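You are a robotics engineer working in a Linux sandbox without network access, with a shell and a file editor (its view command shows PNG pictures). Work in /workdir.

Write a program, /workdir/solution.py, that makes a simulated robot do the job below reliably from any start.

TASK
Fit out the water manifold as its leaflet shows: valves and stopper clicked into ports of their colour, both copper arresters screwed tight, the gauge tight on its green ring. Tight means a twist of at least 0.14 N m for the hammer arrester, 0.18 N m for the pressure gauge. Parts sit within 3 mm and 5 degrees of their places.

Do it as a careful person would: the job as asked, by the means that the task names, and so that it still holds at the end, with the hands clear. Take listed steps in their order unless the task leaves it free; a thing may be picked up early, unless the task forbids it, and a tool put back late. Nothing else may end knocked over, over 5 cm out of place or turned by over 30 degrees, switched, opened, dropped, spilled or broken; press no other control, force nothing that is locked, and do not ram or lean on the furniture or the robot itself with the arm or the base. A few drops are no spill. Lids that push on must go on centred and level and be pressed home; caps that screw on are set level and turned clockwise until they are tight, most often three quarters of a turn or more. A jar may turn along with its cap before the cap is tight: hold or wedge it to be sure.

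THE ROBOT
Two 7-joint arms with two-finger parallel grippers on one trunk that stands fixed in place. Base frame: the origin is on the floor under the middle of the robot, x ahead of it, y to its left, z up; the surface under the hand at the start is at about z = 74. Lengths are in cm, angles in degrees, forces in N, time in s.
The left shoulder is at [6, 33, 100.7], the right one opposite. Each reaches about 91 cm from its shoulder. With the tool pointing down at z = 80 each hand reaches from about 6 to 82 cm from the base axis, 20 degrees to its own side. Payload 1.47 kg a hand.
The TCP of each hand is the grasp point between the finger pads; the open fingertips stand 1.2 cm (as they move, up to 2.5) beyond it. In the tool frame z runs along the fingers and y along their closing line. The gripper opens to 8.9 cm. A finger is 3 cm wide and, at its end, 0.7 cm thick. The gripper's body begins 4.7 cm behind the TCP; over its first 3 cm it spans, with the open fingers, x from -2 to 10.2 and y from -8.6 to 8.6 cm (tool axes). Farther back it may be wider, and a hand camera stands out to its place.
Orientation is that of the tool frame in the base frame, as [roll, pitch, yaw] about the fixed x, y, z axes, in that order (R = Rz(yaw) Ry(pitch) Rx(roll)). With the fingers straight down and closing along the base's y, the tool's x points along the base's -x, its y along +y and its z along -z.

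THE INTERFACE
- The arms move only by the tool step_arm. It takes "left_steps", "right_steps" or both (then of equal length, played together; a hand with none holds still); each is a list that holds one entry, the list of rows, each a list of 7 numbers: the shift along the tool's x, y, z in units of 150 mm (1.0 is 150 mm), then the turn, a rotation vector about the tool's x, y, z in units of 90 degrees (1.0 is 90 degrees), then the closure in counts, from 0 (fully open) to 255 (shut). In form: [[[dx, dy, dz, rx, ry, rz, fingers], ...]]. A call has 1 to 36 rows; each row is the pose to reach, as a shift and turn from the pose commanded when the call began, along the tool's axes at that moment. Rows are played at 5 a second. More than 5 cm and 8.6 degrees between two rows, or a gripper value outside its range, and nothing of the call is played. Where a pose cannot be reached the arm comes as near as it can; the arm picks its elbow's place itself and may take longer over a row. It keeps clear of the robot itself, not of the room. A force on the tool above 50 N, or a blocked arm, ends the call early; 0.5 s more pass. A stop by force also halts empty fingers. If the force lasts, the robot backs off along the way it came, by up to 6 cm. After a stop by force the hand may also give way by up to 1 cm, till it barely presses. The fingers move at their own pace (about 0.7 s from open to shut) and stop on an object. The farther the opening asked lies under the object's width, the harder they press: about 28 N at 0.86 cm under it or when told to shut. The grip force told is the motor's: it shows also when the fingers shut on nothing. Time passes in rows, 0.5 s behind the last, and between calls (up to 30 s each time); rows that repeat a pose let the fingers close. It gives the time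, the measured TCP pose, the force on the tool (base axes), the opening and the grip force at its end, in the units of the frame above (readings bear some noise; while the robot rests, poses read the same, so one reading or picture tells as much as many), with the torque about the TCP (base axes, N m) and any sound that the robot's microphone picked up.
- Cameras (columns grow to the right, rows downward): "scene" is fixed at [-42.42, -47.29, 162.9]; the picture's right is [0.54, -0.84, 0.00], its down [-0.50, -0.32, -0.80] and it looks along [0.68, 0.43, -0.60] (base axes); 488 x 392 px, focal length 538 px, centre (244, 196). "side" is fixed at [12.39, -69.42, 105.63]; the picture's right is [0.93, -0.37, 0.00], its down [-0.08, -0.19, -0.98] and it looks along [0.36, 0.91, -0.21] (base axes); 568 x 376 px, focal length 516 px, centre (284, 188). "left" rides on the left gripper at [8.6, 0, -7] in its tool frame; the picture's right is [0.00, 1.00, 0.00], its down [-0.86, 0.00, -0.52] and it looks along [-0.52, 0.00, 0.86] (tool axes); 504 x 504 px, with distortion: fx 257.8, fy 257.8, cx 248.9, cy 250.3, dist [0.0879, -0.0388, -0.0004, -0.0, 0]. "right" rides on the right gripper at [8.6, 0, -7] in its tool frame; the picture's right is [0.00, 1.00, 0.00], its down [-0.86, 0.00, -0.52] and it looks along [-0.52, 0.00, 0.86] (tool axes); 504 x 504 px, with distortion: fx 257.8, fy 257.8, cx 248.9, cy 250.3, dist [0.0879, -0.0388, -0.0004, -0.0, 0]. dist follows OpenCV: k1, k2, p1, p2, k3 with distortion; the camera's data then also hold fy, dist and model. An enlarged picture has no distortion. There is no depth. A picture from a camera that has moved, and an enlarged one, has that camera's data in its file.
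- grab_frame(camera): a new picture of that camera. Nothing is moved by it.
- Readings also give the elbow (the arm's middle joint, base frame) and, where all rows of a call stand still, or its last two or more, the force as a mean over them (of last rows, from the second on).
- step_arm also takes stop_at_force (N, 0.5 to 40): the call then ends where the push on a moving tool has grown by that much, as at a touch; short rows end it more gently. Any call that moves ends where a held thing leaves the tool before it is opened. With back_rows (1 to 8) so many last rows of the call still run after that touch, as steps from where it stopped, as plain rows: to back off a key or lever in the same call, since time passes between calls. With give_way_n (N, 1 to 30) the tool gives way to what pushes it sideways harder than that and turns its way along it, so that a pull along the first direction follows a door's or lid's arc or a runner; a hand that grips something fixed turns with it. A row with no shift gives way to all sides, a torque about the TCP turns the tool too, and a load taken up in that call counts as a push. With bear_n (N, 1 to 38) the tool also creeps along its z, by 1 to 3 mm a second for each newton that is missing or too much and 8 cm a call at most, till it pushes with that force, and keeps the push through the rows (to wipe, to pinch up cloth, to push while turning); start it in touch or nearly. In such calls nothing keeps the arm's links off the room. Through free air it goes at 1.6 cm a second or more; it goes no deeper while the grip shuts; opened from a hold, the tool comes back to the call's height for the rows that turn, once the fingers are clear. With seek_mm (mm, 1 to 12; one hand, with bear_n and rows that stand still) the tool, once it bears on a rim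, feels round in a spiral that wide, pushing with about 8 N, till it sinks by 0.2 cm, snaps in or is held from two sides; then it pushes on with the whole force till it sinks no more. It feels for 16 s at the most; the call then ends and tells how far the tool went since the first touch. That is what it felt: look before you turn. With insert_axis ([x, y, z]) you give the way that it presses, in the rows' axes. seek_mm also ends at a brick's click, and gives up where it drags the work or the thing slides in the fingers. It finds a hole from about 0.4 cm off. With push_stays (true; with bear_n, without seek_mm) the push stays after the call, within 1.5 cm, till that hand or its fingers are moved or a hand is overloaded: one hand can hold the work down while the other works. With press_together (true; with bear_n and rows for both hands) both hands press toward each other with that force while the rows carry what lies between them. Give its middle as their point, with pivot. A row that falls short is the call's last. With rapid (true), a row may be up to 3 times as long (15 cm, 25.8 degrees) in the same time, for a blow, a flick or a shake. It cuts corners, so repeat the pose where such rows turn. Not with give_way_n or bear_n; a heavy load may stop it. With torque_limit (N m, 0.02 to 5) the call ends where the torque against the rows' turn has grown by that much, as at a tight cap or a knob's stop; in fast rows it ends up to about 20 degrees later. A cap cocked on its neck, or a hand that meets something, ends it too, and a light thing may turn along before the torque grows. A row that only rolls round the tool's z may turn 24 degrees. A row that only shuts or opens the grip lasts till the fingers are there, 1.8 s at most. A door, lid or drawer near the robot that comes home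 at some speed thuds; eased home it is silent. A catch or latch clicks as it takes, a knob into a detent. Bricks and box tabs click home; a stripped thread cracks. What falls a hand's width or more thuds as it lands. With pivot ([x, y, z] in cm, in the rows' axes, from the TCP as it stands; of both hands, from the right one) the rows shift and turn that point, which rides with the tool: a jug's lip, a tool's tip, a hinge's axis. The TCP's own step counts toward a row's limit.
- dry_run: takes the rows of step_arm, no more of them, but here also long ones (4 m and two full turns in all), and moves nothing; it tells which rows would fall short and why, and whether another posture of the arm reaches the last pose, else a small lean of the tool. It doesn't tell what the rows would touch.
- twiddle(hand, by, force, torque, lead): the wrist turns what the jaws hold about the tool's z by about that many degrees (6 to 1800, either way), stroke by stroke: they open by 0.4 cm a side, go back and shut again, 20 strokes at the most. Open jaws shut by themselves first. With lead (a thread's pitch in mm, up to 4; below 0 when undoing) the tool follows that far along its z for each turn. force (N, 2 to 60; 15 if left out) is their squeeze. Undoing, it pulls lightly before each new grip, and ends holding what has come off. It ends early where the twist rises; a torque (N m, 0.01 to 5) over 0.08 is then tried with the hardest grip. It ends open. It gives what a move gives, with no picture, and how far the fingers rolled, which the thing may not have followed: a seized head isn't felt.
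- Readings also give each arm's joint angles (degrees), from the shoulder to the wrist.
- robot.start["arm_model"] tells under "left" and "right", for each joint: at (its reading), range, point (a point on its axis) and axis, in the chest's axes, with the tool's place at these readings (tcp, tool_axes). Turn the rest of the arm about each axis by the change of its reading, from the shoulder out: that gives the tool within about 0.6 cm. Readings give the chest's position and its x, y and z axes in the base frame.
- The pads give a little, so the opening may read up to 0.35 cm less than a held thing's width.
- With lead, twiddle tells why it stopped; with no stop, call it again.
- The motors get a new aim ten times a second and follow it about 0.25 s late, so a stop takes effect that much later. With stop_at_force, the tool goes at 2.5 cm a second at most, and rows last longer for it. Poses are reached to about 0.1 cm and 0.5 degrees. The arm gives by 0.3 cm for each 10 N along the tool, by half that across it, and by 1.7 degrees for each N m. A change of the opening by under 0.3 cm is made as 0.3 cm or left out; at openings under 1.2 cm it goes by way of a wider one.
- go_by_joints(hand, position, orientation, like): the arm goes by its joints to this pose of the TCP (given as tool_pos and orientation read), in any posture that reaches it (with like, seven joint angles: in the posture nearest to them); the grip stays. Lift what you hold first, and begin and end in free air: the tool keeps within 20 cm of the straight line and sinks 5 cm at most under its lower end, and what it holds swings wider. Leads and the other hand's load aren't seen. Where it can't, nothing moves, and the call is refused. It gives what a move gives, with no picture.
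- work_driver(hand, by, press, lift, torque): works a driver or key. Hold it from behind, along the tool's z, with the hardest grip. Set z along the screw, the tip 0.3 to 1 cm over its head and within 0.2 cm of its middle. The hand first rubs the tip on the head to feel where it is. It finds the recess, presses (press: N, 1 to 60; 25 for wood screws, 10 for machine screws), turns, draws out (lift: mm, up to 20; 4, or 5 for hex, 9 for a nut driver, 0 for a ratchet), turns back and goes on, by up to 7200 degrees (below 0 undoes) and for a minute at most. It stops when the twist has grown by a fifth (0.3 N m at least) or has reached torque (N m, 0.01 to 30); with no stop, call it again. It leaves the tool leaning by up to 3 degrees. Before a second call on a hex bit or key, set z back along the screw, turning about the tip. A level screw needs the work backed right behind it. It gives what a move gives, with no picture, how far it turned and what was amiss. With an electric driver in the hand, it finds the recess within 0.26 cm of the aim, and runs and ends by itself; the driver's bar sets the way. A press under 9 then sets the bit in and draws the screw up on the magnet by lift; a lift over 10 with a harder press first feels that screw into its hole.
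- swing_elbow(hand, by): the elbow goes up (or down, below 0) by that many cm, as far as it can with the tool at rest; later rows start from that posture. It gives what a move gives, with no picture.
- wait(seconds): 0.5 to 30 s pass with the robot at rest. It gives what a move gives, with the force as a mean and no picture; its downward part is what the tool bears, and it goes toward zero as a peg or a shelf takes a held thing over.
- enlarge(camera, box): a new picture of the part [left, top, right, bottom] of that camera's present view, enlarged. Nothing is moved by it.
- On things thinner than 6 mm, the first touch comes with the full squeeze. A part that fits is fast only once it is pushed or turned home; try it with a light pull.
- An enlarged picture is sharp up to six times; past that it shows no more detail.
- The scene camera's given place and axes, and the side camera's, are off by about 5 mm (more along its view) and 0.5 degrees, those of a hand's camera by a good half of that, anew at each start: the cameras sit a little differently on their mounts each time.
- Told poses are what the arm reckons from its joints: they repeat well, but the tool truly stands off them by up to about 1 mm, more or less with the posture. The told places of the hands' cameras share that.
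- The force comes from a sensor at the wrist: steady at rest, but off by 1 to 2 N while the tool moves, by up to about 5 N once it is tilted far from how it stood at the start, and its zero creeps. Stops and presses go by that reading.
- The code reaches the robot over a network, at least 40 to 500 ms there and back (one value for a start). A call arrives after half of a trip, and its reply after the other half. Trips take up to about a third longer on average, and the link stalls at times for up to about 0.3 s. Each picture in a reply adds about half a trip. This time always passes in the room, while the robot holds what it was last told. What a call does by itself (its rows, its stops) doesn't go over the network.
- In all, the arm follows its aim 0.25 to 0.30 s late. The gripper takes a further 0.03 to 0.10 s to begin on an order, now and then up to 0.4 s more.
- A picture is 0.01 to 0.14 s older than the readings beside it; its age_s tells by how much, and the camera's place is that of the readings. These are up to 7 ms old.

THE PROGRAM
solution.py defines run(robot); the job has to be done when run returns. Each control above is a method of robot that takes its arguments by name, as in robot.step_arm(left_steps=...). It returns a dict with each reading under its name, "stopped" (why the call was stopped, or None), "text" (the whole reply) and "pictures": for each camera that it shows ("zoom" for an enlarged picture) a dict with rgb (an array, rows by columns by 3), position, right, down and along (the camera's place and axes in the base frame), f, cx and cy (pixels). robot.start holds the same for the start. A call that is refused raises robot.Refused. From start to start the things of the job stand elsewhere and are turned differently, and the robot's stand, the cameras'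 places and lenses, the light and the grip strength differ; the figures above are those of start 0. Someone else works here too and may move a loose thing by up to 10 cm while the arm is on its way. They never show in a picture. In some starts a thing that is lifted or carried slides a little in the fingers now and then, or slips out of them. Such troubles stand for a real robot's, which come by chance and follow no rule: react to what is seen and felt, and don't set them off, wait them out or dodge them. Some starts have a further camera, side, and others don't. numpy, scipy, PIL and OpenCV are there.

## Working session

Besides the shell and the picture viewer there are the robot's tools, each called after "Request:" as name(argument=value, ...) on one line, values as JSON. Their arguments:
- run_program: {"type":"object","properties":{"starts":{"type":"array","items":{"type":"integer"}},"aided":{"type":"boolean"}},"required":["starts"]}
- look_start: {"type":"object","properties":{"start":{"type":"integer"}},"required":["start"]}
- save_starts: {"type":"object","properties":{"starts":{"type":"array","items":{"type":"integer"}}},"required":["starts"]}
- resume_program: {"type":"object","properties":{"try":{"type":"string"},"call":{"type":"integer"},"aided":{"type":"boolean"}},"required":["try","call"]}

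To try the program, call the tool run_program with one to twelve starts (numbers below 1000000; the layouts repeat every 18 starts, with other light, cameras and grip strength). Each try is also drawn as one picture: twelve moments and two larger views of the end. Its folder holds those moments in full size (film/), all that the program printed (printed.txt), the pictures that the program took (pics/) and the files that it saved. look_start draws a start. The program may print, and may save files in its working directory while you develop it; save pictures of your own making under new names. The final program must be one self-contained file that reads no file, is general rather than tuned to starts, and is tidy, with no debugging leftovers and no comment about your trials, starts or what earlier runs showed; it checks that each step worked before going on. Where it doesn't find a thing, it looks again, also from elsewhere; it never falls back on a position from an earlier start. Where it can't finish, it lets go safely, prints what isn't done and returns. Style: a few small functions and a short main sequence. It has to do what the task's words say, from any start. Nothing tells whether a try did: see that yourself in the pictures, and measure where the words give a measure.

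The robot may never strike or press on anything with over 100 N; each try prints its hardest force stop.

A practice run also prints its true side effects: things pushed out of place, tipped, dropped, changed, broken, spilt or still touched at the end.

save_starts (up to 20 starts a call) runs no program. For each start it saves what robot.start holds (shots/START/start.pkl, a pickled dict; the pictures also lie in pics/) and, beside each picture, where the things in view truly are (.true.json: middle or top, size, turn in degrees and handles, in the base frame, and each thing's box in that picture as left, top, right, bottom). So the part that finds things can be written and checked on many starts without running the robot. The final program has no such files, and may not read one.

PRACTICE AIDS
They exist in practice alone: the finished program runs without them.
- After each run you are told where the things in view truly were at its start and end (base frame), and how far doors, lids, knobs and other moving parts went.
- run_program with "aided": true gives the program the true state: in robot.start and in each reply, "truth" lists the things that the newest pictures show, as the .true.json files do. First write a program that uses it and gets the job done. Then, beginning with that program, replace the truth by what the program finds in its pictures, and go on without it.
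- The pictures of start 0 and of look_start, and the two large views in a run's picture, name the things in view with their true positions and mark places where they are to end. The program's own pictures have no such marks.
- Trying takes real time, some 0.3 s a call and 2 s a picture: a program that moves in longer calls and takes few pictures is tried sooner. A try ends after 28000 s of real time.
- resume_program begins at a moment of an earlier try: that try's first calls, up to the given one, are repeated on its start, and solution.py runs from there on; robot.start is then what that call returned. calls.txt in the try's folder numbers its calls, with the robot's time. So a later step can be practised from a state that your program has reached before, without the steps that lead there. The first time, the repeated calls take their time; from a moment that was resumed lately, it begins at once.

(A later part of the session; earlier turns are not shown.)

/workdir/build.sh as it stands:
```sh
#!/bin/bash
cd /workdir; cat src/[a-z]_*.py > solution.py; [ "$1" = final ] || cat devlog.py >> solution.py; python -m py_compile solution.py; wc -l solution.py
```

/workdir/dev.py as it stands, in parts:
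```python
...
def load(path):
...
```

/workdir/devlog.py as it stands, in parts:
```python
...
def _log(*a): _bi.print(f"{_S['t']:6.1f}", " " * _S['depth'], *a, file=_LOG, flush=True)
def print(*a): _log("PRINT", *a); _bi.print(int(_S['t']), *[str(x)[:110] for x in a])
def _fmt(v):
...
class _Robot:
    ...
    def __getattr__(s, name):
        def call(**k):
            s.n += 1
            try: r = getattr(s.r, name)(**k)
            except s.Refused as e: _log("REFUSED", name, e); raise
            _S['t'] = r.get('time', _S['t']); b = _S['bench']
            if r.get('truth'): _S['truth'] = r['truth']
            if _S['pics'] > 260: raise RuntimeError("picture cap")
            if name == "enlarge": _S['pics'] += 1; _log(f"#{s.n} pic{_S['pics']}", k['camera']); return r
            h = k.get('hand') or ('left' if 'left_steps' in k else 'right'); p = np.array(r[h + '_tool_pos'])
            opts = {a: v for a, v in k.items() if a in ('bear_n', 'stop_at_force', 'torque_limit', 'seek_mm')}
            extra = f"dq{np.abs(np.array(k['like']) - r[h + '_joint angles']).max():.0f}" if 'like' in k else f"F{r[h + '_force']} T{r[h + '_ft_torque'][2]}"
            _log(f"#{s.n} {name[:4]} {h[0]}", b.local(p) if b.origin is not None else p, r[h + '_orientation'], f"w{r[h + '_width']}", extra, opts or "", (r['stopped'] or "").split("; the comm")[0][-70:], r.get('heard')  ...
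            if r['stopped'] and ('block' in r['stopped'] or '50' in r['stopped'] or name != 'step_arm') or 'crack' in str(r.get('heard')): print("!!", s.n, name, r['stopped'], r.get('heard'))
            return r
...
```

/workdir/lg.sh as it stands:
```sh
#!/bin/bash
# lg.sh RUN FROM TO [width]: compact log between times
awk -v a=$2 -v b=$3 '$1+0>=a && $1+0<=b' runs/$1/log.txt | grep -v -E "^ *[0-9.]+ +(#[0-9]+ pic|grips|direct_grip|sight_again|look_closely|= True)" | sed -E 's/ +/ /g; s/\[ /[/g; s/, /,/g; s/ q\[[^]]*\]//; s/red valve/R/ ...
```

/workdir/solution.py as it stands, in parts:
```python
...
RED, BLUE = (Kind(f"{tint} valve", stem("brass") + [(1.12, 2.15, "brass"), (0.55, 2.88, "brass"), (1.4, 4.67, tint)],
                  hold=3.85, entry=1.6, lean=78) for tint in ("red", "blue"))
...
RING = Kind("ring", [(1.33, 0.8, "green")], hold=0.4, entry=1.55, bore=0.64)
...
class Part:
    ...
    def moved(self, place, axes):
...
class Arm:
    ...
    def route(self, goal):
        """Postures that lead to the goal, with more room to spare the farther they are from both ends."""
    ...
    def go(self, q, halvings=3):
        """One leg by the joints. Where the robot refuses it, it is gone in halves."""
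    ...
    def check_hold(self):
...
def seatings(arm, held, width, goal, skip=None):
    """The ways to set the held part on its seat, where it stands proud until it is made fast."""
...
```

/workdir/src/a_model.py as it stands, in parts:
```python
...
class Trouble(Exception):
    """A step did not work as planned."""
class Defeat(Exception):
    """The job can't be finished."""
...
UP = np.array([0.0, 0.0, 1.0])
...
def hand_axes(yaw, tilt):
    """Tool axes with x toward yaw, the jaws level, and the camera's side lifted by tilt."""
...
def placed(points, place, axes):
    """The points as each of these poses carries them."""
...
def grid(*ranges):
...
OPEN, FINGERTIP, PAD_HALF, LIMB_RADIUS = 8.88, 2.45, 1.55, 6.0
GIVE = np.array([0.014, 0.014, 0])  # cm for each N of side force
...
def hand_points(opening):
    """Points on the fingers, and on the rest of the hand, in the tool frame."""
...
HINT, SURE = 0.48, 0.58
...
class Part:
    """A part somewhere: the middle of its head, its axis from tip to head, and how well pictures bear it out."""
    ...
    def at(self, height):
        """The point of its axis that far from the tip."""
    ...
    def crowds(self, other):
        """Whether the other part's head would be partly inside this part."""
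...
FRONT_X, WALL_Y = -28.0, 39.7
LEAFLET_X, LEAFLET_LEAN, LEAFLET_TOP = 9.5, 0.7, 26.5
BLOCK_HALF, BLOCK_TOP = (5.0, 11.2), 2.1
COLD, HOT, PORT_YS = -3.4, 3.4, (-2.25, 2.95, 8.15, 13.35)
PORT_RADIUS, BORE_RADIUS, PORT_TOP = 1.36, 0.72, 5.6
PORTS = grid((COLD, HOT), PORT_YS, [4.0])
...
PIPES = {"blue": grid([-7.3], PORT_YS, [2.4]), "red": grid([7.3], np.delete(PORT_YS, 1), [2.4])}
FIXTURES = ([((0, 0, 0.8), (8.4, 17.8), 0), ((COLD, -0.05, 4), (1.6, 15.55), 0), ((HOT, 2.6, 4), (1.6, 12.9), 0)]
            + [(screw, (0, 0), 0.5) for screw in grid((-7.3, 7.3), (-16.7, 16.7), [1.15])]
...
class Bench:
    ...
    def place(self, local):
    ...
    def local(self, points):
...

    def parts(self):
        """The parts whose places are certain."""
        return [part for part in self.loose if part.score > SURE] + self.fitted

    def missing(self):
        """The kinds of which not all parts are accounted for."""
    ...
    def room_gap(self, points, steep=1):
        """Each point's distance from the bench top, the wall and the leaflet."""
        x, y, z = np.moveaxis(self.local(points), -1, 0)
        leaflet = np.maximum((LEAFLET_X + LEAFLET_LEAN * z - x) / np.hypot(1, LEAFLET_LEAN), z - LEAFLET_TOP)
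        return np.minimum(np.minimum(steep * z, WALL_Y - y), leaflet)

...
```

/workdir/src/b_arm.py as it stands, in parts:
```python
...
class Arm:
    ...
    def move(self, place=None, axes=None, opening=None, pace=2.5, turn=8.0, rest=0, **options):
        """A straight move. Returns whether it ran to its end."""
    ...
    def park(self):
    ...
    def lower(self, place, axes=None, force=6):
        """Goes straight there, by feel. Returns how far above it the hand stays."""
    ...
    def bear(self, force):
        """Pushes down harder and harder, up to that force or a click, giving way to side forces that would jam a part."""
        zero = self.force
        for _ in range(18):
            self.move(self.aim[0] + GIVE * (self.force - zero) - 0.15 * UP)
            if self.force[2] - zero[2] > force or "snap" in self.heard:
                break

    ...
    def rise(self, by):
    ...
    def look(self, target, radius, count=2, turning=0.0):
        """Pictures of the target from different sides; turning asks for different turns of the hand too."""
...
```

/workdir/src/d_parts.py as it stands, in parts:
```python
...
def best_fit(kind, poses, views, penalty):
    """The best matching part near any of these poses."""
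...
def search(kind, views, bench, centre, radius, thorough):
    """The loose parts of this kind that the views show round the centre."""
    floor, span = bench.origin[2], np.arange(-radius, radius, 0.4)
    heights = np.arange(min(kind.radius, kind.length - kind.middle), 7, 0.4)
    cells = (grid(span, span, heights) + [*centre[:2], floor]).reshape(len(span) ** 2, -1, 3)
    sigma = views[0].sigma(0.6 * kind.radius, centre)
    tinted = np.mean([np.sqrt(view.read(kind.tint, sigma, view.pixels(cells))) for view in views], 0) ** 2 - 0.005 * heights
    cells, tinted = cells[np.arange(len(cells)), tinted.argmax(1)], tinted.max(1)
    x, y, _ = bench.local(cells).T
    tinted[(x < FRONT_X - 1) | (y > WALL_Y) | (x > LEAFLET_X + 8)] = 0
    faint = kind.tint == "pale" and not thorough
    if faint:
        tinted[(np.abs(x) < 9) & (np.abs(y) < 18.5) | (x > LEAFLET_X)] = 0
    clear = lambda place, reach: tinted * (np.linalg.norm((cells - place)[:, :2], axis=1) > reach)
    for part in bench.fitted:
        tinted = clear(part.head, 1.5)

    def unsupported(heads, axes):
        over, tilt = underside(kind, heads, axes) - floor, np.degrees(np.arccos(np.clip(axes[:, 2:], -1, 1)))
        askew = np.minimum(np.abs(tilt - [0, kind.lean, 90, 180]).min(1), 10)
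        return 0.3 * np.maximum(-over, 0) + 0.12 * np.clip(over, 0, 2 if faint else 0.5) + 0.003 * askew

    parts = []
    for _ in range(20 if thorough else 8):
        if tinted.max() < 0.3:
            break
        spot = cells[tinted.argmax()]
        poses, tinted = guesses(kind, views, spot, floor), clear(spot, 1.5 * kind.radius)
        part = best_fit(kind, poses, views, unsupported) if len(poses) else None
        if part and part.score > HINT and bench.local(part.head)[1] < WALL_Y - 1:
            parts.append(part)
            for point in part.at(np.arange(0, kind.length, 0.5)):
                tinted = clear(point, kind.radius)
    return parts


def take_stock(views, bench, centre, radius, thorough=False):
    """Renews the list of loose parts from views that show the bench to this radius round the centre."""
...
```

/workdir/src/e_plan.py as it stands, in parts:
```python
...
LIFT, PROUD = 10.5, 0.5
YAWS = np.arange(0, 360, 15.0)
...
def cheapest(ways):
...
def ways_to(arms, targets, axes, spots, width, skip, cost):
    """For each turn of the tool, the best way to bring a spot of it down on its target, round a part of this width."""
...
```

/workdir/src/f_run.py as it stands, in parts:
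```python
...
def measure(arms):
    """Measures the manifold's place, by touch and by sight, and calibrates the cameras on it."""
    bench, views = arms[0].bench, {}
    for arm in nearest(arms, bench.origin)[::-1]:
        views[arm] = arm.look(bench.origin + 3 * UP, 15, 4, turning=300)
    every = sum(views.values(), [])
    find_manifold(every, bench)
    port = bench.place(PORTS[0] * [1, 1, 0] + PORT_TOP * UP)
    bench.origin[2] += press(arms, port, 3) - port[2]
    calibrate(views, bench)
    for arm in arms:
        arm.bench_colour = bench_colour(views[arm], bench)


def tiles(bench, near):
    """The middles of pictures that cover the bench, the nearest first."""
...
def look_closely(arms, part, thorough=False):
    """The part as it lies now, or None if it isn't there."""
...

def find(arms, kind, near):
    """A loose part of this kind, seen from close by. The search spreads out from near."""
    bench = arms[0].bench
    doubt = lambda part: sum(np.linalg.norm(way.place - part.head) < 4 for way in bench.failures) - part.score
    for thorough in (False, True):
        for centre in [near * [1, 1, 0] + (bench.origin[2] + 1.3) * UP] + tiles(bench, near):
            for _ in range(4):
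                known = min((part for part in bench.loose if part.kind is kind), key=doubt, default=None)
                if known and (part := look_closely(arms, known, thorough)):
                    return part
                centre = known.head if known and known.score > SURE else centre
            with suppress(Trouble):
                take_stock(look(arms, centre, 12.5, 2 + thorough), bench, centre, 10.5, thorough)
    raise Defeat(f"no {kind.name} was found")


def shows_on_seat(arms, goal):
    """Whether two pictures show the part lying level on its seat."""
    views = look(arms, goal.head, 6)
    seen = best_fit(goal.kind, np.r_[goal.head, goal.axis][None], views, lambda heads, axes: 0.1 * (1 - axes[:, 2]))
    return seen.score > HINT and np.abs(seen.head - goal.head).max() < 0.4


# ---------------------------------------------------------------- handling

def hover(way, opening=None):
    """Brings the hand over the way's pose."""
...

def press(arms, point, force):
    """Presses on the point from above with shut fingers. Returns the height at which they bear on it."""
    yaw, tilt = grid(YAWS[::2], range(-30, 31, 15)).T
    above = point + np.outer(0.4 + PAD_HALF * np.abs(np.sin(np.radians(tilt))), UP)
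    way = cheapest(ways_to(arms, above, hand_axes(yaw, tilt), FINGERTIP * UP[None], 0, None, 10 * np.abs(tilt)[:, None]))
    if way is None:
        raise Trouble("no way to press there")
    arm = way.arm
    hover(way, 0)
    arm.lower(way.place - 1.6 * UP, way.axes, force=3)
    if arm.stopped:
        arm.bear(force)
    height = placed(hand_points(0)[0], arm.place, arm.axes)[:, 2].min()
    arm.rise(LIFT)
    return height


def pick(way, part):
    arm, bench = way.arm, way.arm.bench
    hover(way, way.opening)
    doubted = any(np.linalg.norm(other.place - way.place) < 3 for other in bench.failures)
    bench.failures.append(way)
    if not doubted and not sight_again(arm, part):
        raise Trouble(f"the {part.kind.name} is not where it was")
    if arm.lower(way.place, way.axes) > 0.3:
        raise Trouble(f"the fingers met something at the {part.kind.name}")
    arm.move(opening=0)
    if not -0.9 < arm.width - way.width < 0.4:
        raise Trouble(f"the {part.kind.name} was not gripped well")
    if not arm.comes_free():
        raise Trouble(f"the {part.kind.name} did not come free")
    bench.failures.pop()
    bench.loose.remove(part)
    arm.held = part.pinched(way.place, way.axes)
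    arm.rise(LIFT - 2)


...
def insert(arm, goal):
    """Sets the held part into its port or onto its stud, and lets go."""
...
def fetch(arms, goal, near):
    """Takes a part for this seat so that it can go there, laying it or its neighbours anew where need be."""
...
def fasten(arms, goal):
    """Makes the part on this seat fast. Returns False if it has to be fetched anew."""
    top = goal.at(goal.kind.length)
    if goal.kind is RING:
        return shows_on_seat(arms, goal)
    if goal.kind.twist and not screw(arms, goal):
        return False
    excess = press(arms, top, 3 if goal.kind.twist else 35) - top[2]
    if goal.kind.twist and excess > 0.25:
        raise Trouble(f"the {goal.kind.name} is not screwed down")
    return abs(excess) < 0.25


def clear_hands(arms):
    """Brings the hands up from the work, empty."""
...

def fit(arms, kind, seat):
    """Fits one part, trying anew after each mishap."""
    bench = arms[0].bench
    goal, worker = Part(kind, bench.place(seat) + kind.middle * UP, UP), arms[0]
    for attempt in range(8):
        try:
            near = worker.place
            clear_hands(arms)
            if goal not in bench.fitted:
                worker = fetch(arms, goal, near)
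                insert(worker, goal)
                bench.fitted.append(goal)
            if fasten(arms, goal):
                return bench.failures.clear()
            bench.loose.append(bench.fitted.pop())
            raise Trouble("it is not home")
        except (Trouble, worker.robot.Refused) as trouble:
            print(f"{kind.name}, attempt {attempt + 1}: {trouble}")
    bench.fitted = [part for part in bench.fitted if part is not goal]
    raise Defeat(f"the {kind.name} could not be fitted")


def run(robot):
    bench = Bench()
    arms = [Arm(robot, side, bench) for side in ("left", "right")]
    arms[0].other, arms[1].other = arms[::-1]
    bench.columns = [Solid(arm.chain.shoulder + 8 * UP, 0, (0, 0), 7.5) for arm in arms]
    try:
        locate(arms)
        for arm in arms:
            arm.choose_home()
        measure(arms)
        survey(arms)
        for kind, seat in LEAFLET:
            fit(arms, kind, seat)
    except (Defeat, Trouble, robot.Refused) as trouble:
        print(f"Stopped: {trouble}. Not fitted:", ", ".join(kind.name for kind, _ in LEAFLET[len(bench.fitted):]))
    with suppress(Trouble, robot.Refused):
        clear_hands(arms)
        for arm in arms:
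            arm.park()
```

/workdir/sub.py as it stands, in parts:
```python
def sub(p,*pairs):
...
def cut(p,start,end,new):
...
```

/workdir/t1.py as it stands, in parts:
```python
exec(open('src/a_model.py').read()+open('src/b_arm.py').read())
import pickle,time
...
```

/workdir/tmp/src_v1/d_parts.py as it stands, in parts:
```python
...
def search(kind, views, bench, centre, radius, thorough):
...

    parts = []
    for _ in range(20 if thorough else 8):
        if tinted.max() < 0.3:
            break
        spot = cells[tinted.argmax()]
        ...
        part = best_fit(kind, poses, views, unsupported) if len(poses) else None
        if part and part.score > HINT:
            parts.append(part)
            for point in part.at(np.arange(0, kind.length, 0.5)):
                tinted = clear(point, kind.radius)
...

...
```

```bash
cd /workdir; for s in 20 23 25 26 28 29 34; do echo -n "$s: "; grep -E "TIGHTEN|screw" runs/022_start$s/log.txt | awk '{if ($2=="screw") printf "| %s ", $3; else printf "%s ", $3}'; echo; done; python presses.py 022 2>&1 | cut -c1-260; python held.py 022 0.3 | cut -c1-220
```

```text
20: | <arrester 0.21 | <arrester 0.21 | <gauge 0.29 
23: | <arrester 0.2 | <arrester 0.21 | <gauge 0.29 
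25: | <arrester 0.22 | <arrester 0.2 | <gauge 0.28 
26: | <arrester 0.21 | <arrester 0.22 | <gauge 0.29 
28: | <arrester 0.22 | <arrester 0.22 | <gauge 0.36 
29: | <arrester 0.21 | <arrester 0.23 | <gauge 0.34 
34: | <arrester 0.21 | <arrester 0.2 | <gauge 0.28 
start20 20/3s+0.02 18/3s+0.01 19/4s+0.01 22/4s+0.00 17/3s+0.01 19/4s-0.01 19/4s+0.02 18/3s+0.01 | (-0.21) (-0.23) (-0.09)
start23 18/4s-0.01 18/3s+0.01 20/3s+0.01 23/5s-0.01 21/5s+0.02 19/5s+0.01 19/3s+0.01 20/4s+0.00 | (-0.16) (-0.17) (0.13)
start25 19/4s+0.03 19/5s+0.01 21/4s+0.02 22/4s+0.02 18/5s+0.03 19/3s+0.00 18/3s+0.04 18/4s+0.05 | (-0.21) (-0.16) (-0.12)
start26 18/4s-0.01 20/4s+0.01 20/5s+0.00 22/3s-0.01 20/3s+0.01 17/3s+0.01 22/5s+0.05 19/3s+0.05 | (-0.13) (-0.17) (-0.1)
start27 20/6s-0.02 20/5s-0.03 19/5s-0.03 23/5s-0.04 20/5s-0.02 20/3s+0.05 19/5s-0.04 20/4s-0.05 | 
start28 19/4s+0.01 20/5s+0.02 19/5s+0.00 23/5s-0.01 18/4s+0.00 18/4s+0.00 20/3s+0.02 18/4s+0.01 | (-0.15) (-0.18) (-0.14)
start29 18/4s-0.03 18/4s-0.02 19/3s-0.04 24/4s-0.07 19/4s-0.03 20/4s-0.03 20/4s-0.04 19/3s-0.03 | (-0.16) (-0.18) (-0.1)
start34 19/3s-0.01 26/5-+0.28 26/5-+0.24 24/4-+0.23 18/3s-0.16 19/4s+0.01 20/3s+0.00 20/4s+0.01 20/3s+0.00 | (-0.13) (-0.21) (-0.05)
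start20  316 sto p0.10 f0.69,+0.10 t20/2 0.08/0.3>0.25
start23 
start25  916 arr p0.09 f0.37,+0.05 t7/0 0.68/0.51>0.66
start26  884 arr p0.69 f0.24,+0.12* t3/1 0.39/0.52>0.62 seek
start27  892 arr p1.36 f0.20,+0.01* t3/2 0.15/0.49>0.68 seek | 1118 arr p0.14 f0.32,-0.15 t1/1 0.42/0.7>0.57 | 1197 arr p0.22 f0.31,-0.07 t1/0 0.71/0.69>0.64
start28  801 arr p0.06 f0.54,-0.03 t9/1 0.81/0.64>0.66
start29 
start34  713 blu p0.55 f0.33,+0.09 t6/1 0.16/0.48>0.37 seek
```

```bash
cd /workdir; ./lg.sh 022_start25 232 275 170; echo; ./lg.sh 022_start25 458 490 170; echo; ./lg.sh 022_start25 848 856 170
```

```text
 233.1 #132 go_b l [-15.06 27.43 13.66] [-179.9,-40.2,74.9] w4.2 dq2 
 233.1 prior score [0.78] [array([0.78])]
 233.1 prior score [0.82] [array([0.82])]
 233.1 fit <R [-14.9 27.97 1.24] [-0.26 -0.97 0.01] 0.82 err[0.04 0. -0.06] tilt90/90>
 238.2 #134 step l [-15.05 27.43 3.09] [-179.8,-40.1,75.1] w4.2 F[0.2,0.3,0.0] T0.03 saf6 
 239.6 #135 step l [-15.07 27.45 3.09] [-179.8,-40.1,75.1] w2.64 F[0.3,0.4,-0.1] T0.03 
 241.0 #136 step l [-15.04 27.42 5.12] [-179.8,-40.1,75.0] w2.64 F[0.1,0.2,-0.8] T0.02 saf12 
 242.4 #137 step l [-15.07 27.38 13.62] [179.9,-39.9,75.0] w2.64 F[0.2,0.4,-1.1] T0.03 
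 242.4 insert left <R [3.4 8.15 7.78] [0. 0. 1.] 1.00 err[-0.01 -5.29 -0.05] tilt0/0>
 244.4 #138 go_b l [-8.25 25.3 18.26] [179.8,-27.6,57.2] w0.0 dq126 stopped (left hand): the held thing left the tool thud
 244.4 PRINT !! 138 go_by_joints stopped (left hand): the held thing left the tool; the commanded pose is now the measured one thud
 244.4 PRINT R,attempt 1: the R slipped out of the fingers
 246.5 #139 go_b l [-12.73 7.37 15.34] [-180.0,-15.0,29.9] w0.0 dq1 
 247.9 #140 step l [-12.74 7.38 15.33] [-180.0,-15.0,29.9] w8.88 F[0.2,-0.1,-0.2] T0.02 
 249.4 #142 go_b l [-18.88 15.97 17.26] [-179.9,0.0,60.0] w8.88 dq1 
 249.4 = <R [-10.8 18.42 1.43] [0.04 1. 0.01] 0.71 err[0.01 0.02 0.03] tilt89/90> (1.0s)
 249.4 = [7]<left c56 [-10.06 16.94 2.56] yaw-2 tilt0 w4.7/5.1> (0.4s)
 249.4 pick <left c56 [-10.06 16.94 2.56] yaw-2 tilt0 w4.7/5.1> <R [-10.8 18.42 1.43] [0.04 1. 0.01] 0.71 err[0.01 0.02 0.03] tilt89/90>
 251.9 #144 step l [-18.8 16. 17.29] [180.0,0.0,60.0] w5.08 F[0.4,0.0,-0.3] T0.0 
 254.2 #145 go_b l [-10.08 17.04 13.07] [179.8,-0.1,-2.4] w5.08 dq1 
 254.2 prior score [0.75] [array([0.75])]
 254.2 prior score [0.79] [array([0.79])]
 254.2 fit <R [-10.88 18.46 1.29] [0.04 1. 0.01] 0.79 err[-0.06 0.07 -0.11] tilt89/90>
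 259.3 #147 step l [-10.09 17.05 2.57] [179.8,-0.1,-2.3] w5.08 F[-0.1,0.1,-0.5] T0.0 saf6 
 260.9 #148 step l [-10.1 17.06 2.59] [179.8,-0.1,-2.3] w4.64 F[0.1,0.0,-0.4] T0.0 
 263.1 #149 step l [-10.08 16.94 4.54] [179.8,-0.1,-2.3] w4.64 F[0.0,0.3,-0.9] T0.01 saf12 
 264.5 #150 step l [-10.03 16.93 13.03] [179.8,-0.1,-2.3] w4.64 F[0.2,0.1,-0.5] T0.0 
 264.5 lay_down left
 268.4 #151 go_b l [-13.39 29.63 13.04] [-179.8,-0.1,165.0] w4.64 dq2 
 273.2 #152 step l [-13.38 29.54 2.6 ] [-179.8,-0.1,164.9] w4.64 F[0.0,0.1,-0.7] T0.01 saf4 
 274.2 #153 step l [-13.37 29.54 2.59] [-179.8,-0.1,164.9] w6.04 F[0.1,0.1,-0.2] T0.0 

 458.5 #270 step l [-3.28 21.44 17.22] [180.0,0.0,30.2] w8.88 F[0.1,0.1,-0.2] T0.0 
 460.5 #272 go_b l [-12.9 23.87 15.27] [-179.9,-15.0,59.8] w8.88 dq1 
 460.5 = <B [-1.08 30.37 1.44] [0.78 0.63 -0. ] 0.77 err[-0.04 -0.07 0.06] tilt90/90> (0.7s)
 460.5 = [40]<left c9 [-1.94 29.14 3.04] yaw129 tilt15 w4.7/6.1> (0.2s)
 460.5 pick <left c9 [-1.94 29.14 3.04] yaw129 tilt15 w4.7/6.1> <B [-1.08 30.37 1.44] [0.78 0.63 -0. ] 0.77 err[-0.04 -0.07 0.06] tilt90/90>
 462.9 #274 step l [-12.89 23.86 15.27] [-179.8,-15.0,59.8] w6.08 F[0.3,0.2,0.0] T0.01 
 464.8 #275 go_b l [-1.92 29.1 13.52] [-179.8,-15.0,128.8] w6.08 dq1 
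 464.8 prior score [0.78] [array([0.78])]
 464.8 prior score [0.83] [array([0.83])]
 464.8 fit <B [-1.07 30.28 1.3 ] [0.78 0.62 -0. ] 0.83 err[-0.04 -0.17 -0.08] tilt90/90>
 470.0 #277 step l [-1.9 29.13 3.14] [-180.0,-15.0,128.7] w6.08 F[-0.5,-0.2,2.6] T0.02 saf6 
 471.3 #278 step l [-1.91 29.13 3.02] [-180.0,-15.2,128.7] w0.0 F[0.3,0.5,-0.1] T0.03 
 471.3 PRINT B,attempt 1: the B was not gripped well
 472.9 #279 step l [-1.96 29.15 13.52] [179.9,-15.1,128.7] w0.0 F[0.3,0.2,-0.5] T0.03 
 474.9 #280 go_b l [-16.1 -12.01 17.12] [-179.9,0.0,90.0] w0.0 dq8 
 476.3 #281 step l [-15.97 -11.94 17.12] [-179.9,0.0,90.0] w8.88 F[0.3,0.3,-0.2] T0.0 
 477.8 #283 go_b l [-33.06 -12.6 15.19] [179.9,-15.1,59.8] w8.88 dq2 
 477.8 prior score [0.61] [array([0.63]),array([0.58])]
 477.8 prior score [0.65] [array([0.65]),array([0.65])]
 477.8 = <B [-21.21 -6.22 1.46] [0.84 0.54 0.01] 0.77 err[-0.01 -0.08 0.06] tilt89/90> (0.9s)
 477.8 = [100]<left c-0 [-22.42 -7.01 2.59] yaw-57 tilt0 w4.7/6.1> (0.5s)
 477.8 = <left c29 [-20.9 -6.03 3.27] yaw-147 tilt35 w2.8/4.2> (0.3s)
 477.8 pick <left c29 [-20.9 -6.03 3.27] yaw-147 tilt35 w2.8/4.2> <B [-21.21 -6.22 1.46] [0.84 0.54 0.01] 0.77 err[-0.01 -0.08 0.06] tilt89/90>
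 480.6 #285 step l [-33.06 -12.6 15.19] [-179.9,-15.0,59.9] w4.16 F[0.3,0.2,0.0] T0.02 
 486.9 #286 go_b l [-20.88 -6.05 13.7 ] [180.0,-35.0,-146.9] w4.16 dq17 
 486.9 prior score [0.79] [array([0.79])]
 486.9 prior score [0.83] [array([0.83])]
 486.9 fit <B [-21.15 -6.25 1.31] [0.83 0.55 0.03] 0.83 err[0.05 -0.12 -0.12] tilt88/90>

 848.3 #490 step l [-3.44 -2.35 11.62] [179.8,0.2,0.0] w0.0 F[-2.7,0.4,11.8] T0.02 
 849.1 #491 step l [-3.44 -2.41 11.61] [179.8,0.1,0.0] w0.0 F[-3.5,0.7,15.1] T0.02 
 849.9 #492 step l [-3.44 -2.39 11.59] [179.7,0.1,-0.1] w0.0 F[-4.1,0.2,16.6] T0.01 
 850.8 #493 step l [-3.46 -2.42 11.56] [179.7,0.0,0.0] w0.0 F[-3.7,0.7,18.2] T0.01 
 852.0 #494 step l [-3.55 -2.23 11.15] [179.8,0.0,0.0] w0.0 F[0.7,0.1,-0.3] T0.0 e tool passed its limit at 50 N (the readings are from after the stop) snap
 852.0 PRINT !! 494 step_arm stopped in row 1 (left hand): the force on the tool passed its limit at 50 N (the readings are from after the stop); the commanded pose is no
 853.6 #495 step l [-3.52 -2.29 21.57] [179.7,0.0,0.0] w0.0 F[0.0,0.1,-0.6] T0.0 
 853.6 = 82.72 (0.2s)
 853.6 fit ring [-3.4 -13.35 4.6 ]
 854.9 #496 go_b l [-14.94 -6.97 16.2 ] [-179.8,-0.1,-30.1] w0.0 dq14 
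```

```bash
cd /workdir; for f in runs/0{16,17,18,19,20,21,22}_start*/log.txt; do awk -v f=$f '/ pick </{t=$1} /saf|stop_at_force.: 12/{lift=$1} /left the tool/ && !/PRINT/{printf "%s t=%s since lift %.1f: ", f, $1, $1-lift; print substr($0,9,75)}' $f; done 2>/dev/null | sed -E 's/ +/ /g'; python - <<'E'
import json,glob
import numpy as np
rows={}
for f in glob.glob('/workdir/shots/*/pics/*.true.json')+glob.glob('/workdir/shots/*/*.true.json'):
    s=int(f.split('/')[3]); d=json.load(open(f)); d=d if isinstance(d,list) else d.get('things',d)
    for t in d:
        if 'leaflet' in t['name'] or t['name']=='valve block': rows.setdefault(s,{})[t['name']]=t
for s in sorted(rows):
    r=rows[s]
    if len(r)==2:
        b=r['valve block']; l=r['leaflet']; k='centre' if 'centre' in b else 'middle'
        o=np.array(b[k])+[17.7,-8.9,-1]
        print(s, np.round(np.array(l[k])-o,1), l.get('size'), l.get('turn'), l.get('tilt'))
E
```

```text
runs/018_start21/log.txt t=665.7 since lift 665.7: #419 step r [-20.7 -32.12 13.12] [180.0, 0.0, 0.2] w0.96 F[0.2, 0.5, -0
runs/020_start22/log.txt t=1419.5 since lift 1419.5: #580 step l [ 2.98 -7.25 19.92] [179.9, 49.8, -60.7] w0.0 F[-0.4, 0.4, 0.5
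runs/020_start23/log.txt t=921.1 since lift 921.1: #477 step l [-5.15 28.57 5.29] [179.9, -44.9, 105.6] w0.0 F[-0.4, -0.3, 
runs/020_start24/log.txt t=740.8 since lift 740.8: #389 step l [-17.5 26.91 11.56] [180.0, -0.1, 40.6] w0.0 F[0.1, -0.2, 
runs/020_start24/log.txt t=1320.7 since lift 1320.7: #700 step l [ -3.31 -13.15 21.19] [-179.3, -3.6, 50.7] w0.0 F[-0.1, 0.1, 
runs/021_start21/log.txt t=448.9 since lift 6.5: #227 go_b l [ -2.55 -29.88 13.52] [179.7, 15.0, -146.5] w0.0 dq48 stopp
runs/021_start24/log.txt t=238.4 since lift 1.6: #132 step l [-10.16 -5.57 14.1 ] [179.9, -0.1, -84.2] w0.0 F[0.1, 0.0, 
runs/021_start24/log.txt t=614.8 since lift 3.8: #331 go_b l [-12.72 -24.88 13.95] [-179.8, 0.0, -129.8] w0.0 dq4 stoppe
runs/021_start24/log.txt t=674.1 since lift 1.6: #361 step l [-5.54 25.32 11.56] [179.7, -45.2, 15.3] w0.0 F[-0.3, 0.1, 0.
runs/022_start23/log.txt t=123.1 since lift 7.8: #82 step l [-18.13 -27.12 5.68] [-179.9, -0.2, -149.9] w0.56 F[-0.1, -0
runs/022_start23/log.txt t=474.2 since lift 0.0: #295 step l [-18.37 -25.89 5.4 ] [180.0, -45.2, -163.9] w0.0 F[0.4, -0.
runs/022_start25/log.txt t=244.4 since lift 3.4: #138 go_b l [-8.25 25.3 18.26] [179.8, -27.6, 57.2] w0.0 dq126 stopped 
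runs/022_start27/log.txt t=905.7 since lift 20.9: #527 step r [ 5.23 -11. 15.62] [179.9, 48.3, -58.8] w0.0 F[-1.2, -1.0,
runs/022_start27/log.txt t=1242.2 since lift 1.5: #734 step r [ -0.54 -26.45 13.24] [-179.9, -59.8, 14.9] w0.0 F[-1.8, -1.
runs/022_start27/log.txt t=1299.6 since lift 5.8: #770 go_b r [ 8. -12.58 16.91] [-158.9, -33.2, -7.0] w0.0 dq47 stoppe
runs/022_start34/log.txt t=633.2 since lift 0.0: #368 step l [-9.18 6.99 5.45] [-179.9, -4.9, 46.1] w0.0 F[-0.6, -0.2, 0
4 [25.8 -3.6 13.3] [42.0, 19.3, 26.5] None 0
10 [24.5  1.8 13.3] [42.0, 19.3, 26.5] None 0
12 [24.8 -8.4 13.3] [42.0, 19.3, 26.5] None 0
14 [ 24.5 -10.7  13.3] [42.0, 19.3, 26.5] None 0
```

View /workdir/runs/022_start27/film.png

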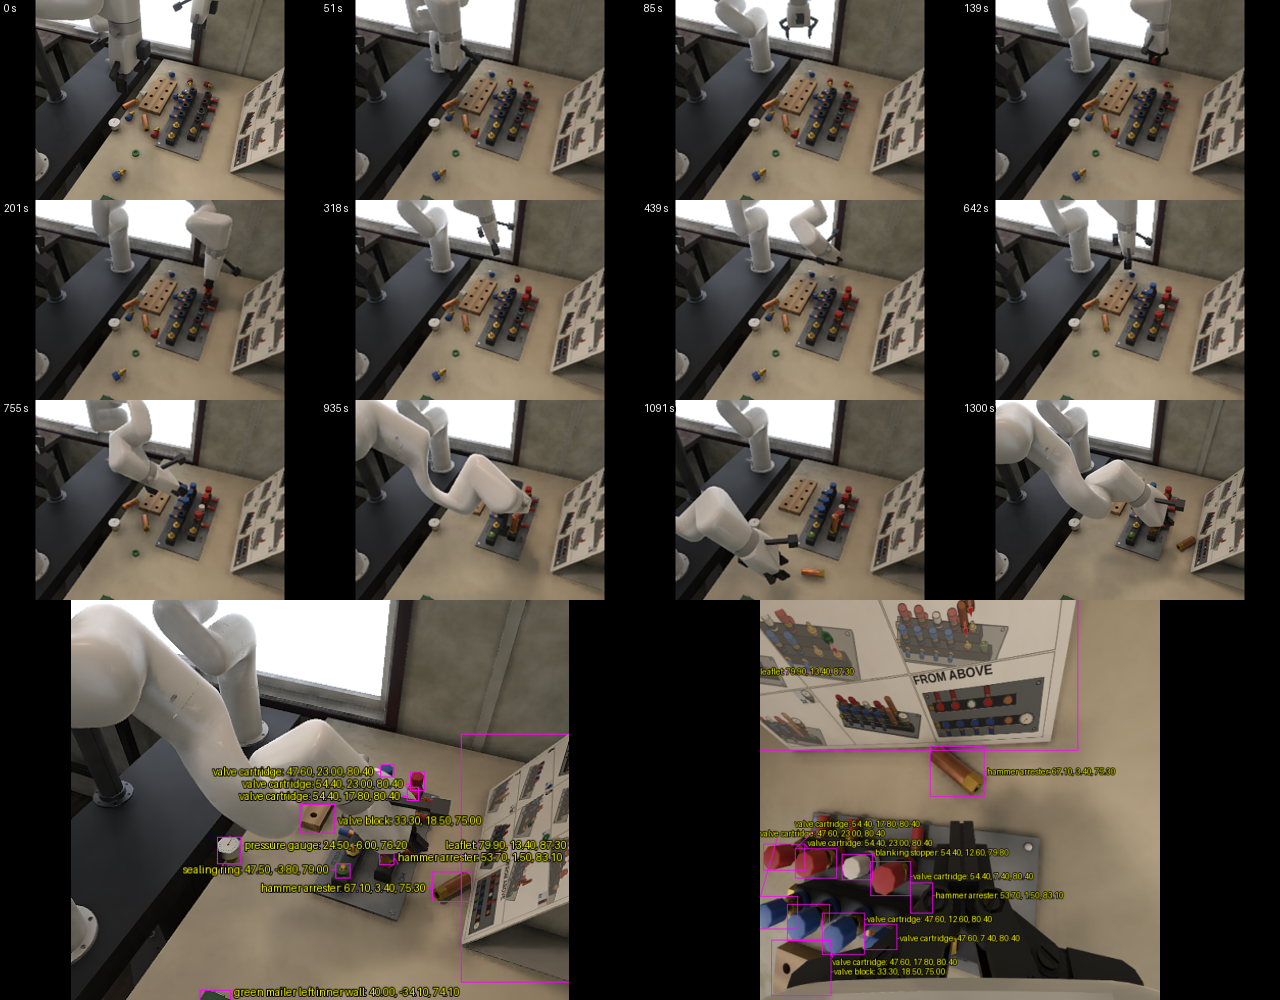

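```bash
cd /workdir; cp -r src tmp/src_v3; cat sub.py; cat > tmp/ed.py <<'E'
import sys; sys.path.insert(0,'/workdir')
from sub import *
sub('src/a_model.py',
 ('''        leaflet = np.maximum((LEAFLET_X + LEAFLET_LEAN * z - x) / np.hypot(1, LEAFLET_LEAN), z - LEAFLET_TOP)
''','''        foot = max([LEAFLET_X] + [self.local(part.head)[0] + 1 for part in self.parts()])
        leaflet = np.maximum((foot + LEAFLET_LEAN * z - x) / np.hypot(1, LEAFLET_LEAN), z - LEAFLET_TOP)
'''),
 ('''"""Each point's distance from the bench top, the wall and the leaflet."""''','''"""Each point's distance from the bench top, the wall, and the leaflet, which stands behind all parts."""'''),
 ('''    def parts(self):
''','''    def on_plate(self, points, margin=0.0):
        return (np.abs(self.local(points)[..., :2]) < np.add(PLATE_HALF, margin)).all(-1)

    def parts(self):
'''),
 ('BLOCK_HALF, BLOCK_TOP = (5.0, 11.2), 2.1','PLATE_HALF, BLOCK_HALF, BLOCK_TOP = (8.4, 17.8), (5.0, 11.2), 2.1'),
 ('((0, 0, 0.8), (8.4, 17.8), 0)','((0, 0, 0.8), PLATE_HALF, 0)'))
sub('src/b_arm.py', ('for _ in range(18):\n            self.move(self.aim[0] + GIVE','for _ in range(30):\n            self.move(self.aim[0] + GIVE'))
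sub('src/d_parts.py',
 ('(x > LEAFLET_X + 8)] = 0','(x > LEAFLET_X + 12)] = 0'),
 ('tinted[(np.abs(x) < 9) & (np.abs(y) < 18.5) | (x > LEAFLET_X)] = 0','tinted[bench.on_plate(cells, 0.65) | (x > LEAFLET_X)] = 0'),
 ('''    parts = []
    for _ in range(20 if thorough else 8):''','''    known = [part for part in bench.loose if part.kind is kind and np.hypot(*(part.head - centre)[:2]) < radius]
    parts = [best_fit(kind, np.r_[part.head, part.axis][None], views, unsupported) for part in known]
    for _ in range(20 if thorough else 8):'''),
 ('''        if part and part.score > HINT and bench.local(part.head)[1] < WALL_Y - 1:
''','''        if part and part.score > HINT:
'''),
 ('''                tinted = clear(point, kind.radius)
    return parts
''','''                tinted = clear(point, kind.radius)
    return [part for part in parts if part.score > HINT and bench.local(part.head)[1] < WALL_Y - 1]
'''))
sub('src/f_run.py',
 ('''    port = bench.place(PORTS[0] * [1, 1, 0] + PORT_TOP * UP)
    bench.origin[2] += press(arms, port, 3) - port[2]
''','''    rim = bench.place(np.array([COLD - (PORT_RADIUS + BORE_RADIUS) / 2, PORT_YS[0], PORT_TOP]))
    bench.origin[2] += press(arms, rim, 3) - rim[2]
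'''))
cut('src/f_run.py','def find(arms, kind, near):','# ---------------------------------------------------------------- handling','''def scan(arms, near, thorough=False):
    """Takes stock of the bench round this place."""
    bench = arms[0].bench
    centre = np.r_[near[:2], bench.origin[2] + 1.3]
    with suppress(Trouble):
        take_stock(look(arms, centre, 12.5, 2 + thorough), bench, centre, 10.5, thorough)


def find(arms, kind, near):
    """A loose part of this kind, seen from close by; one on the manifold goes first. The search spreads out from near."""
    bench = arms[0].bench
    failures = lambda part: sum(np.linalg.norm(way.place - part.head) < 4 for way in bench.failures)
    doubt = lambda part: failures(part) - part.score - 0.9 * bench.on_plate(part.head)
    for thorough in (False, True):
        for centre in [near] + tiles(bench, near):
            for _ in range(4):
                known = min((part for part in bench.loose if part.kind is kind), key=doubt, default=None)
                if known and (part := look_closely(arms, known, thorough)):
                    return part
                centre = known.head if known and known.score > SURE else centre
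            scan(arms, centre, thorough)
    raise Defeat(f"no {kind.name} was found")


def seated(arms, goal, proud):
    """Whether two pictures show a part on this seat, at most that proud of it. One that sits askew counts as loose."""
    bench, kind = arms[0].bench, goal.kind
    bench.loose.append(Part(kind, goal.head + PROUD * UP, UP))
    views = look(arms, goal.at(kind.length / 2), 5.5 + kind.length / 4)
    bench.loose = [part for part in bench.loose if not goal.crowds(part)]
    poses = np.array([np.r_[goal.head + up * UP, UP] for up in (0, PROUD, kind.entry)])
    seen = best_fit(kind, poses, views, lambda heads, axes: 0.1 * (1 - axes[:, 2]))
    x, y, z = seen.head - goal.head
    there, straight = seen.score > HINT, np.hypot(x, y) < 0.4 and -0.4 < z < proud and seen.axis[2] > 0.97
    if there and not straight:
        bench.loose.append(seen)
    return there and straight


''')
cut('src/f_run.py','def press(arms, point, force):','def pick(way, part):','''def press(arms, point, force):
    """Presses on the point with the lowest edge of the shut fingers. Returns the height at which they bear on it."""
    yaw, tilt = grid(YAWS[::2], range(-30, 31, 15)).T
    axes = hand_axes(yaw, tilt)
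    above = point + 0.4 * UP + PAD_HALF * np.sign(tilt)[:, None] * axes[..., 0]
    way = cheapest(ways_to(arms, above, axes, FINGERTIP * UP[None], 0, None, 10 * np.abs(tilt)[:, None]))
    if way is None:
        raise Trouble("no way to press there")
    arm = way.arm
    hover(way, 0)
    if arm.lower(way.place - 1.6 * UP, way.axes, force=3) < 2.5 and arm.stopped:
        arm.bear(force)
    height = placed(hand_points(0)[0], arm.place, arm.axes)[:, 2].min()
    arm.rise(LIFT)
    return height


''')
sub('src/f_run.py',
 ('        return shows_on_seat(arms, goal)\n','        return seated(arms, goal, 0.4)\n'),
 ('''    if goal.kind.twist and excess > 0.25:
        raise Trouble(f"the {goal.kind.name} is not screwed down")
    return abs(excess) < 0.25
''','''    if goal.kind.twist and excess > 0.2:
        raise Trouble(f"the {goal.kind.name} is not screwed down")
    return -0.35 < excess < 0.2
'''))
cut('src/f_run.py','def fit(arms, kind, seat):','def run(robot):','''def fit(arms, kind, seat):
    """Fits one part. After a mishap it looks at the seat, and for what has fallen, and tries anew."""
    bench = arms[0].bench
    goal, unsure = Part(kind, bench.place(seat) + kind.middle * UP, UP), False
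    for attempt in range(1, 11):
        near = min((arm.place for arm in arms), key=lambda place: place[2])
        try:
            clear_hands(arms)
            if not (unsure and seated(arms, goal, 0.9)):
                if unsure and kind in bench.missing():
                    scan(arms, near)
                insert(fetch(arms, goal, near), goal)
            bench.fitted.append(goal)
            if fasten(arms, goal):
                return bench.failures.clear()
            bench.loose.append(goal)
            trouble, unsure = "it is not home", False
        except (Trouble, arms[0].robot.Refused) as error:
            trouble, unsure = error, True
        print(f"{kind.name}, attempt {attempt}: {trouble}")
        bench.fitted = [part for part in bench.fitted if part is not goal]
    raise Defeat(f"the {kind.name} could not be fitted")


''')
sub('src/f_run.py',('''    with suppress(Trouble, robot.Refused):
        clear_hands(arms)
        for arm in arms:
            arm.park()
''','''    for arm in arms + arms:
        with suppress(Trouble, robot.Refused):
            clear_hands(arms)
            arm.park()
'''))
sub('devlog.py',('shows_on_seat','seated scan'))
E
python tmp/ed.py; ./build.sh; cat t11.py | head -80
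```

```text
def sub(p,*pairs):
    s=open(p).read()
    for a,b in pairs:
        assert s.count(a)==1,(p,a[:60],s.count(a)); s=s.replace(a,b)
    open(p,'w').write(s)
def cut(p,start,end,new):
    s=open(p).read(); a=s.index(start); b=s.index(end,a+1) if end else len(s); open(p,'w').write(s[:a]+new+s[b:])
1430 solution.py
"""whole control flow on a kinematic stand-in with vision patched out"""
import sys,os,pickle,numpy as np,copy
from scipy.spatial.transform import Rotation as Rot
import t9
n=int(sys.argv[1]); t9.world(n); loose,block,origin,yaw=pickle.load(open(f'tmp/w{n}.pkl','rb')); start=t9.get(n)['start']
src=open('solution.py').read(); os.makedirs(f'tmp/f{n}',exist_ok=True); os.chdir(f'tmp/f{n}'); G={}; exec(src,G); Part=G['Part']
K={k.name:k for k,_ in G['LEAFLET']}; world=[Part(K[k],h,a,s) for k,h,a,s in loose if s>.6]
class Fake:
    class Refused(Exception): pass
    def __init__(s): s.start=start; s.r=dict(start); s.ch={h:G['Chain'](start,h) for h in ('left','right')}; s.held=None; s.turn=0
    def pose(s,h): return np.array(s.r[h+'_tool_pos']),Rot.from_euler('xyz',s.r[h+'_orientation'],degrees=True).as_matrix()
    def put(s,h,p,R,q):
        if s.held and h==s.hh:
            p0,R0=s.pose(h); s.held.head=p+R@R0.T@(s.held.head-p0); s.held.axis=R@R0.T@s.held.axis
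        s.r=dict(s.r,stopped=None,heard=None); s.r[h+'_tool_pos']=list(p); s.r[h+'_orientation']=Rot.from_matrix(R).as_euler('xyz',degrees=True).round(2).tolist(); s.r[h+'_joint angles']=list(q); return s.r
    def go_by_joints(s,hand,position,orientation,like):
        s.r['time']+=1.2+np.abs(np.array(like)-s.r[hand+'_joint angles']).max()/52
        return s.put(hand,np.array(position),Rot.from_euler('xyz',orientation,degrees=True).as_matrix(),like)
    def step_arm(s,**k):
        h='left' if 'left_steps' in k else 'right'; rows=np.array(k[h+'_steps'][0]); row=rows[-1]; p,R=s.pose(h); s.r['time']+=.5+.2*len(rows)
        d=np.diff(np.vstack([np.zeros(7),rows]),axis=0); roll=np.abs(d[:,:5]).max()<1e-2
        assert len(rows)<=36 and np.linalg.norm(d[:,:3],axis=1).max()*15<5 and np.linalg.norm(d[:,3:6],axis=1).max()*90<(24 if roll else 8.6),rows
        p=p+R@row[:3]*15; R=R@Rot.from_rotvec(row[3:6]*90,degrees=True).as_matrix(); w=8.88*(1-row[6]/255)
        if k.get('stop_at_force')==4 and s.held and p[2]>79 and abs(s.held.axis[2])>.9: s.held.score=0; s.turn=0
        if k.get('stop_at_force')==3: p=p+[0,0,1.2]
        q,ok=s.ch[h].inverse(p[None],R[None],np.array([s.r[h+'_joint angles']],float),30)
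        if not ok[0]: G['print']('UNREACHED',q[0].round())
        r=s.put(h,p,R,q[0])
        if w<.1 and r[h+'_width']>.1 and not s.held:
            c=[x for x in world if min(np.linalg.norm(x.at(t)-p) for t in (x.kind.hold,x.kind.length/2,x.kind.length))<2.8]
            s.held=min(c,key=lambda x:np.linalg.norm(x.head-p)) if c else None; s.hh=h
        if w>.1 and s.held and h==s.hh: s.held=None
        r[h+'_width']=round(w if not s.held or h!=s.hh else s.held.kind.length if abs(s.held.axis@R[:,1])>.7 else 2*s.held.kind.radius,2)
        r[h+'_force']=[0,0,r[h+'_force'][2]+40] if abs(row[2]-.01)<.002 else [0,0,0]
        if 'torque_limit' in k:
            s.turn+=1
            if s.turn>3: r['stopped']='torque'
        r[h+'_ft_torque']=[0,0,.3*(abs(np.linalg.norm(row[3:6])*90-1)<.01)]
        return r
    def enlarge(s,camera,box): return dict(pictures=dict(zoom=start['pictures'][camera]))
def fm(v,b): b.origin=origin.copy() if b.origin is None else b.origin; b.yaw=yaw; return True
def ts(v,b,c,r,th=False):
    near=lambda p,r:np.hypot(*(p.head-c)[:2])<r
    b.loose=[p for p in b.loose if not near(p,r)]+[copy.copy(p) for p in world if p.score and near(p,r)]
def fb(v,b): b.block=[G['Solid'](*x) for x in block]
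G.update(View=lambda *a:None,find_manifold=fm,calibrate=lambda *a:None,bench_colour=lambda *a:None,take_stock=ts,find_block=fb,sight_again=lambda *a:True,sight_held=lambda a:a.other.look_across(a.held.moved(a.place,a.axes).head,5),shows_on_seat=lambda *a:True)
G['run'](Fake())
```

```bash
cd /workdir; cat > devstress.py <<'E'


# ---- dev stress test: drops parts on purpose over the manifold
_rng = np.random.default_rng(); _done = set(); _H0 = hover_over_seat; _F0 = fit
def hover_over_seat(arm, goal, stay):
    if id(goal) not in _done:
        _done.add(id(goal)); _done.add(goal)
        if _rng.random() < (0.45 if goal.kind in (RED, BLUE) else 0.65):
            way = cheapest(seatings(arm, arm.held, arm.width, goal))
            if way:
                arm.other.park(); legs = arm.route(way.posture)
                for q in legs[:-1]: arm.go(q)
                f = 1 if _rng.random() < 0.5 else _rng.uniform(0.55, 1)
                arm.go(arm.q + f * (legs[-1] - arm.q))
                _log("DROP", arm.held.kind.name, _fmt(arm.held.moved(arm.place, arm.axes).head))
                arm.move(opening=arm.width + 1.2, rest=2); arm.move(opening=0); arm.check_hold()
    return _H0(arm, goal, stay)
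def fit(arms, kind, seat):
    _S['cap'] = _S['pics'] + 60
    try: _F0(arms, kind, seat)
    except (Defeat, RuntimeError) as e:
        print("GAVE UP", kind.name, e); _S['cap'] += 60; _S['bench'].failures.clear(); _S['lost'] = _S.get('lost', 0) + 1
        _log("TRUTH", [(t['name'], _S['bench'].local(np.array(t['centre'])).round(1).tolist(), t['tilt']) for t in _S['truth'] if 'mailer' not in t['name']])
        if _S['lost'] > 1 or kind is RING: raise Defeat("stress over")
E
python - <<'E'
import sys; sys.path.insert(0,'/workdir')
from sub import *
sub('/workdir/devlog.py',("_S['pics'] > 260","_S['pics'] > _S.get('cap', 300)"))
sub('/workdir/t11.py',("shows_on_seat=lambda *a:True","seated=lambda a,g,p:p<.5"))
E
cat > build.sh <<'E'
#!/bin/bash
cd /workdir; cat src/[a-z]_*.py > solution.py; [ "$1" = final ] || cat devlog.py >> solution.py; [ "$1" = stress ] && cat devstress.py >> solution.py; python -m py_compile solution.py; wc -l solution.py
E
./build.sh; for n in 18 23; do timeout 280 python t11.py $n | tail -5; done; ./build.sh stress;  timeout 280 python t11.py 19 | tail -12
```

```text
1430 solution.py
119 red valve, attempt 1: there is no way to grip the red valve
161 red valve, attempt 1: there is no way to grip the red valve
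163 red valve, attempt 2: there is no way to grip the red valve
678 END fitted 12 pics 75 cpu 73 real 62 MB 216
656 END fitted 12 pics 73 cpu 45 real 35 MB 212
1454 solution.py
728 END fitted 12 pics 76 cpu 38 real 30 MB 213
```

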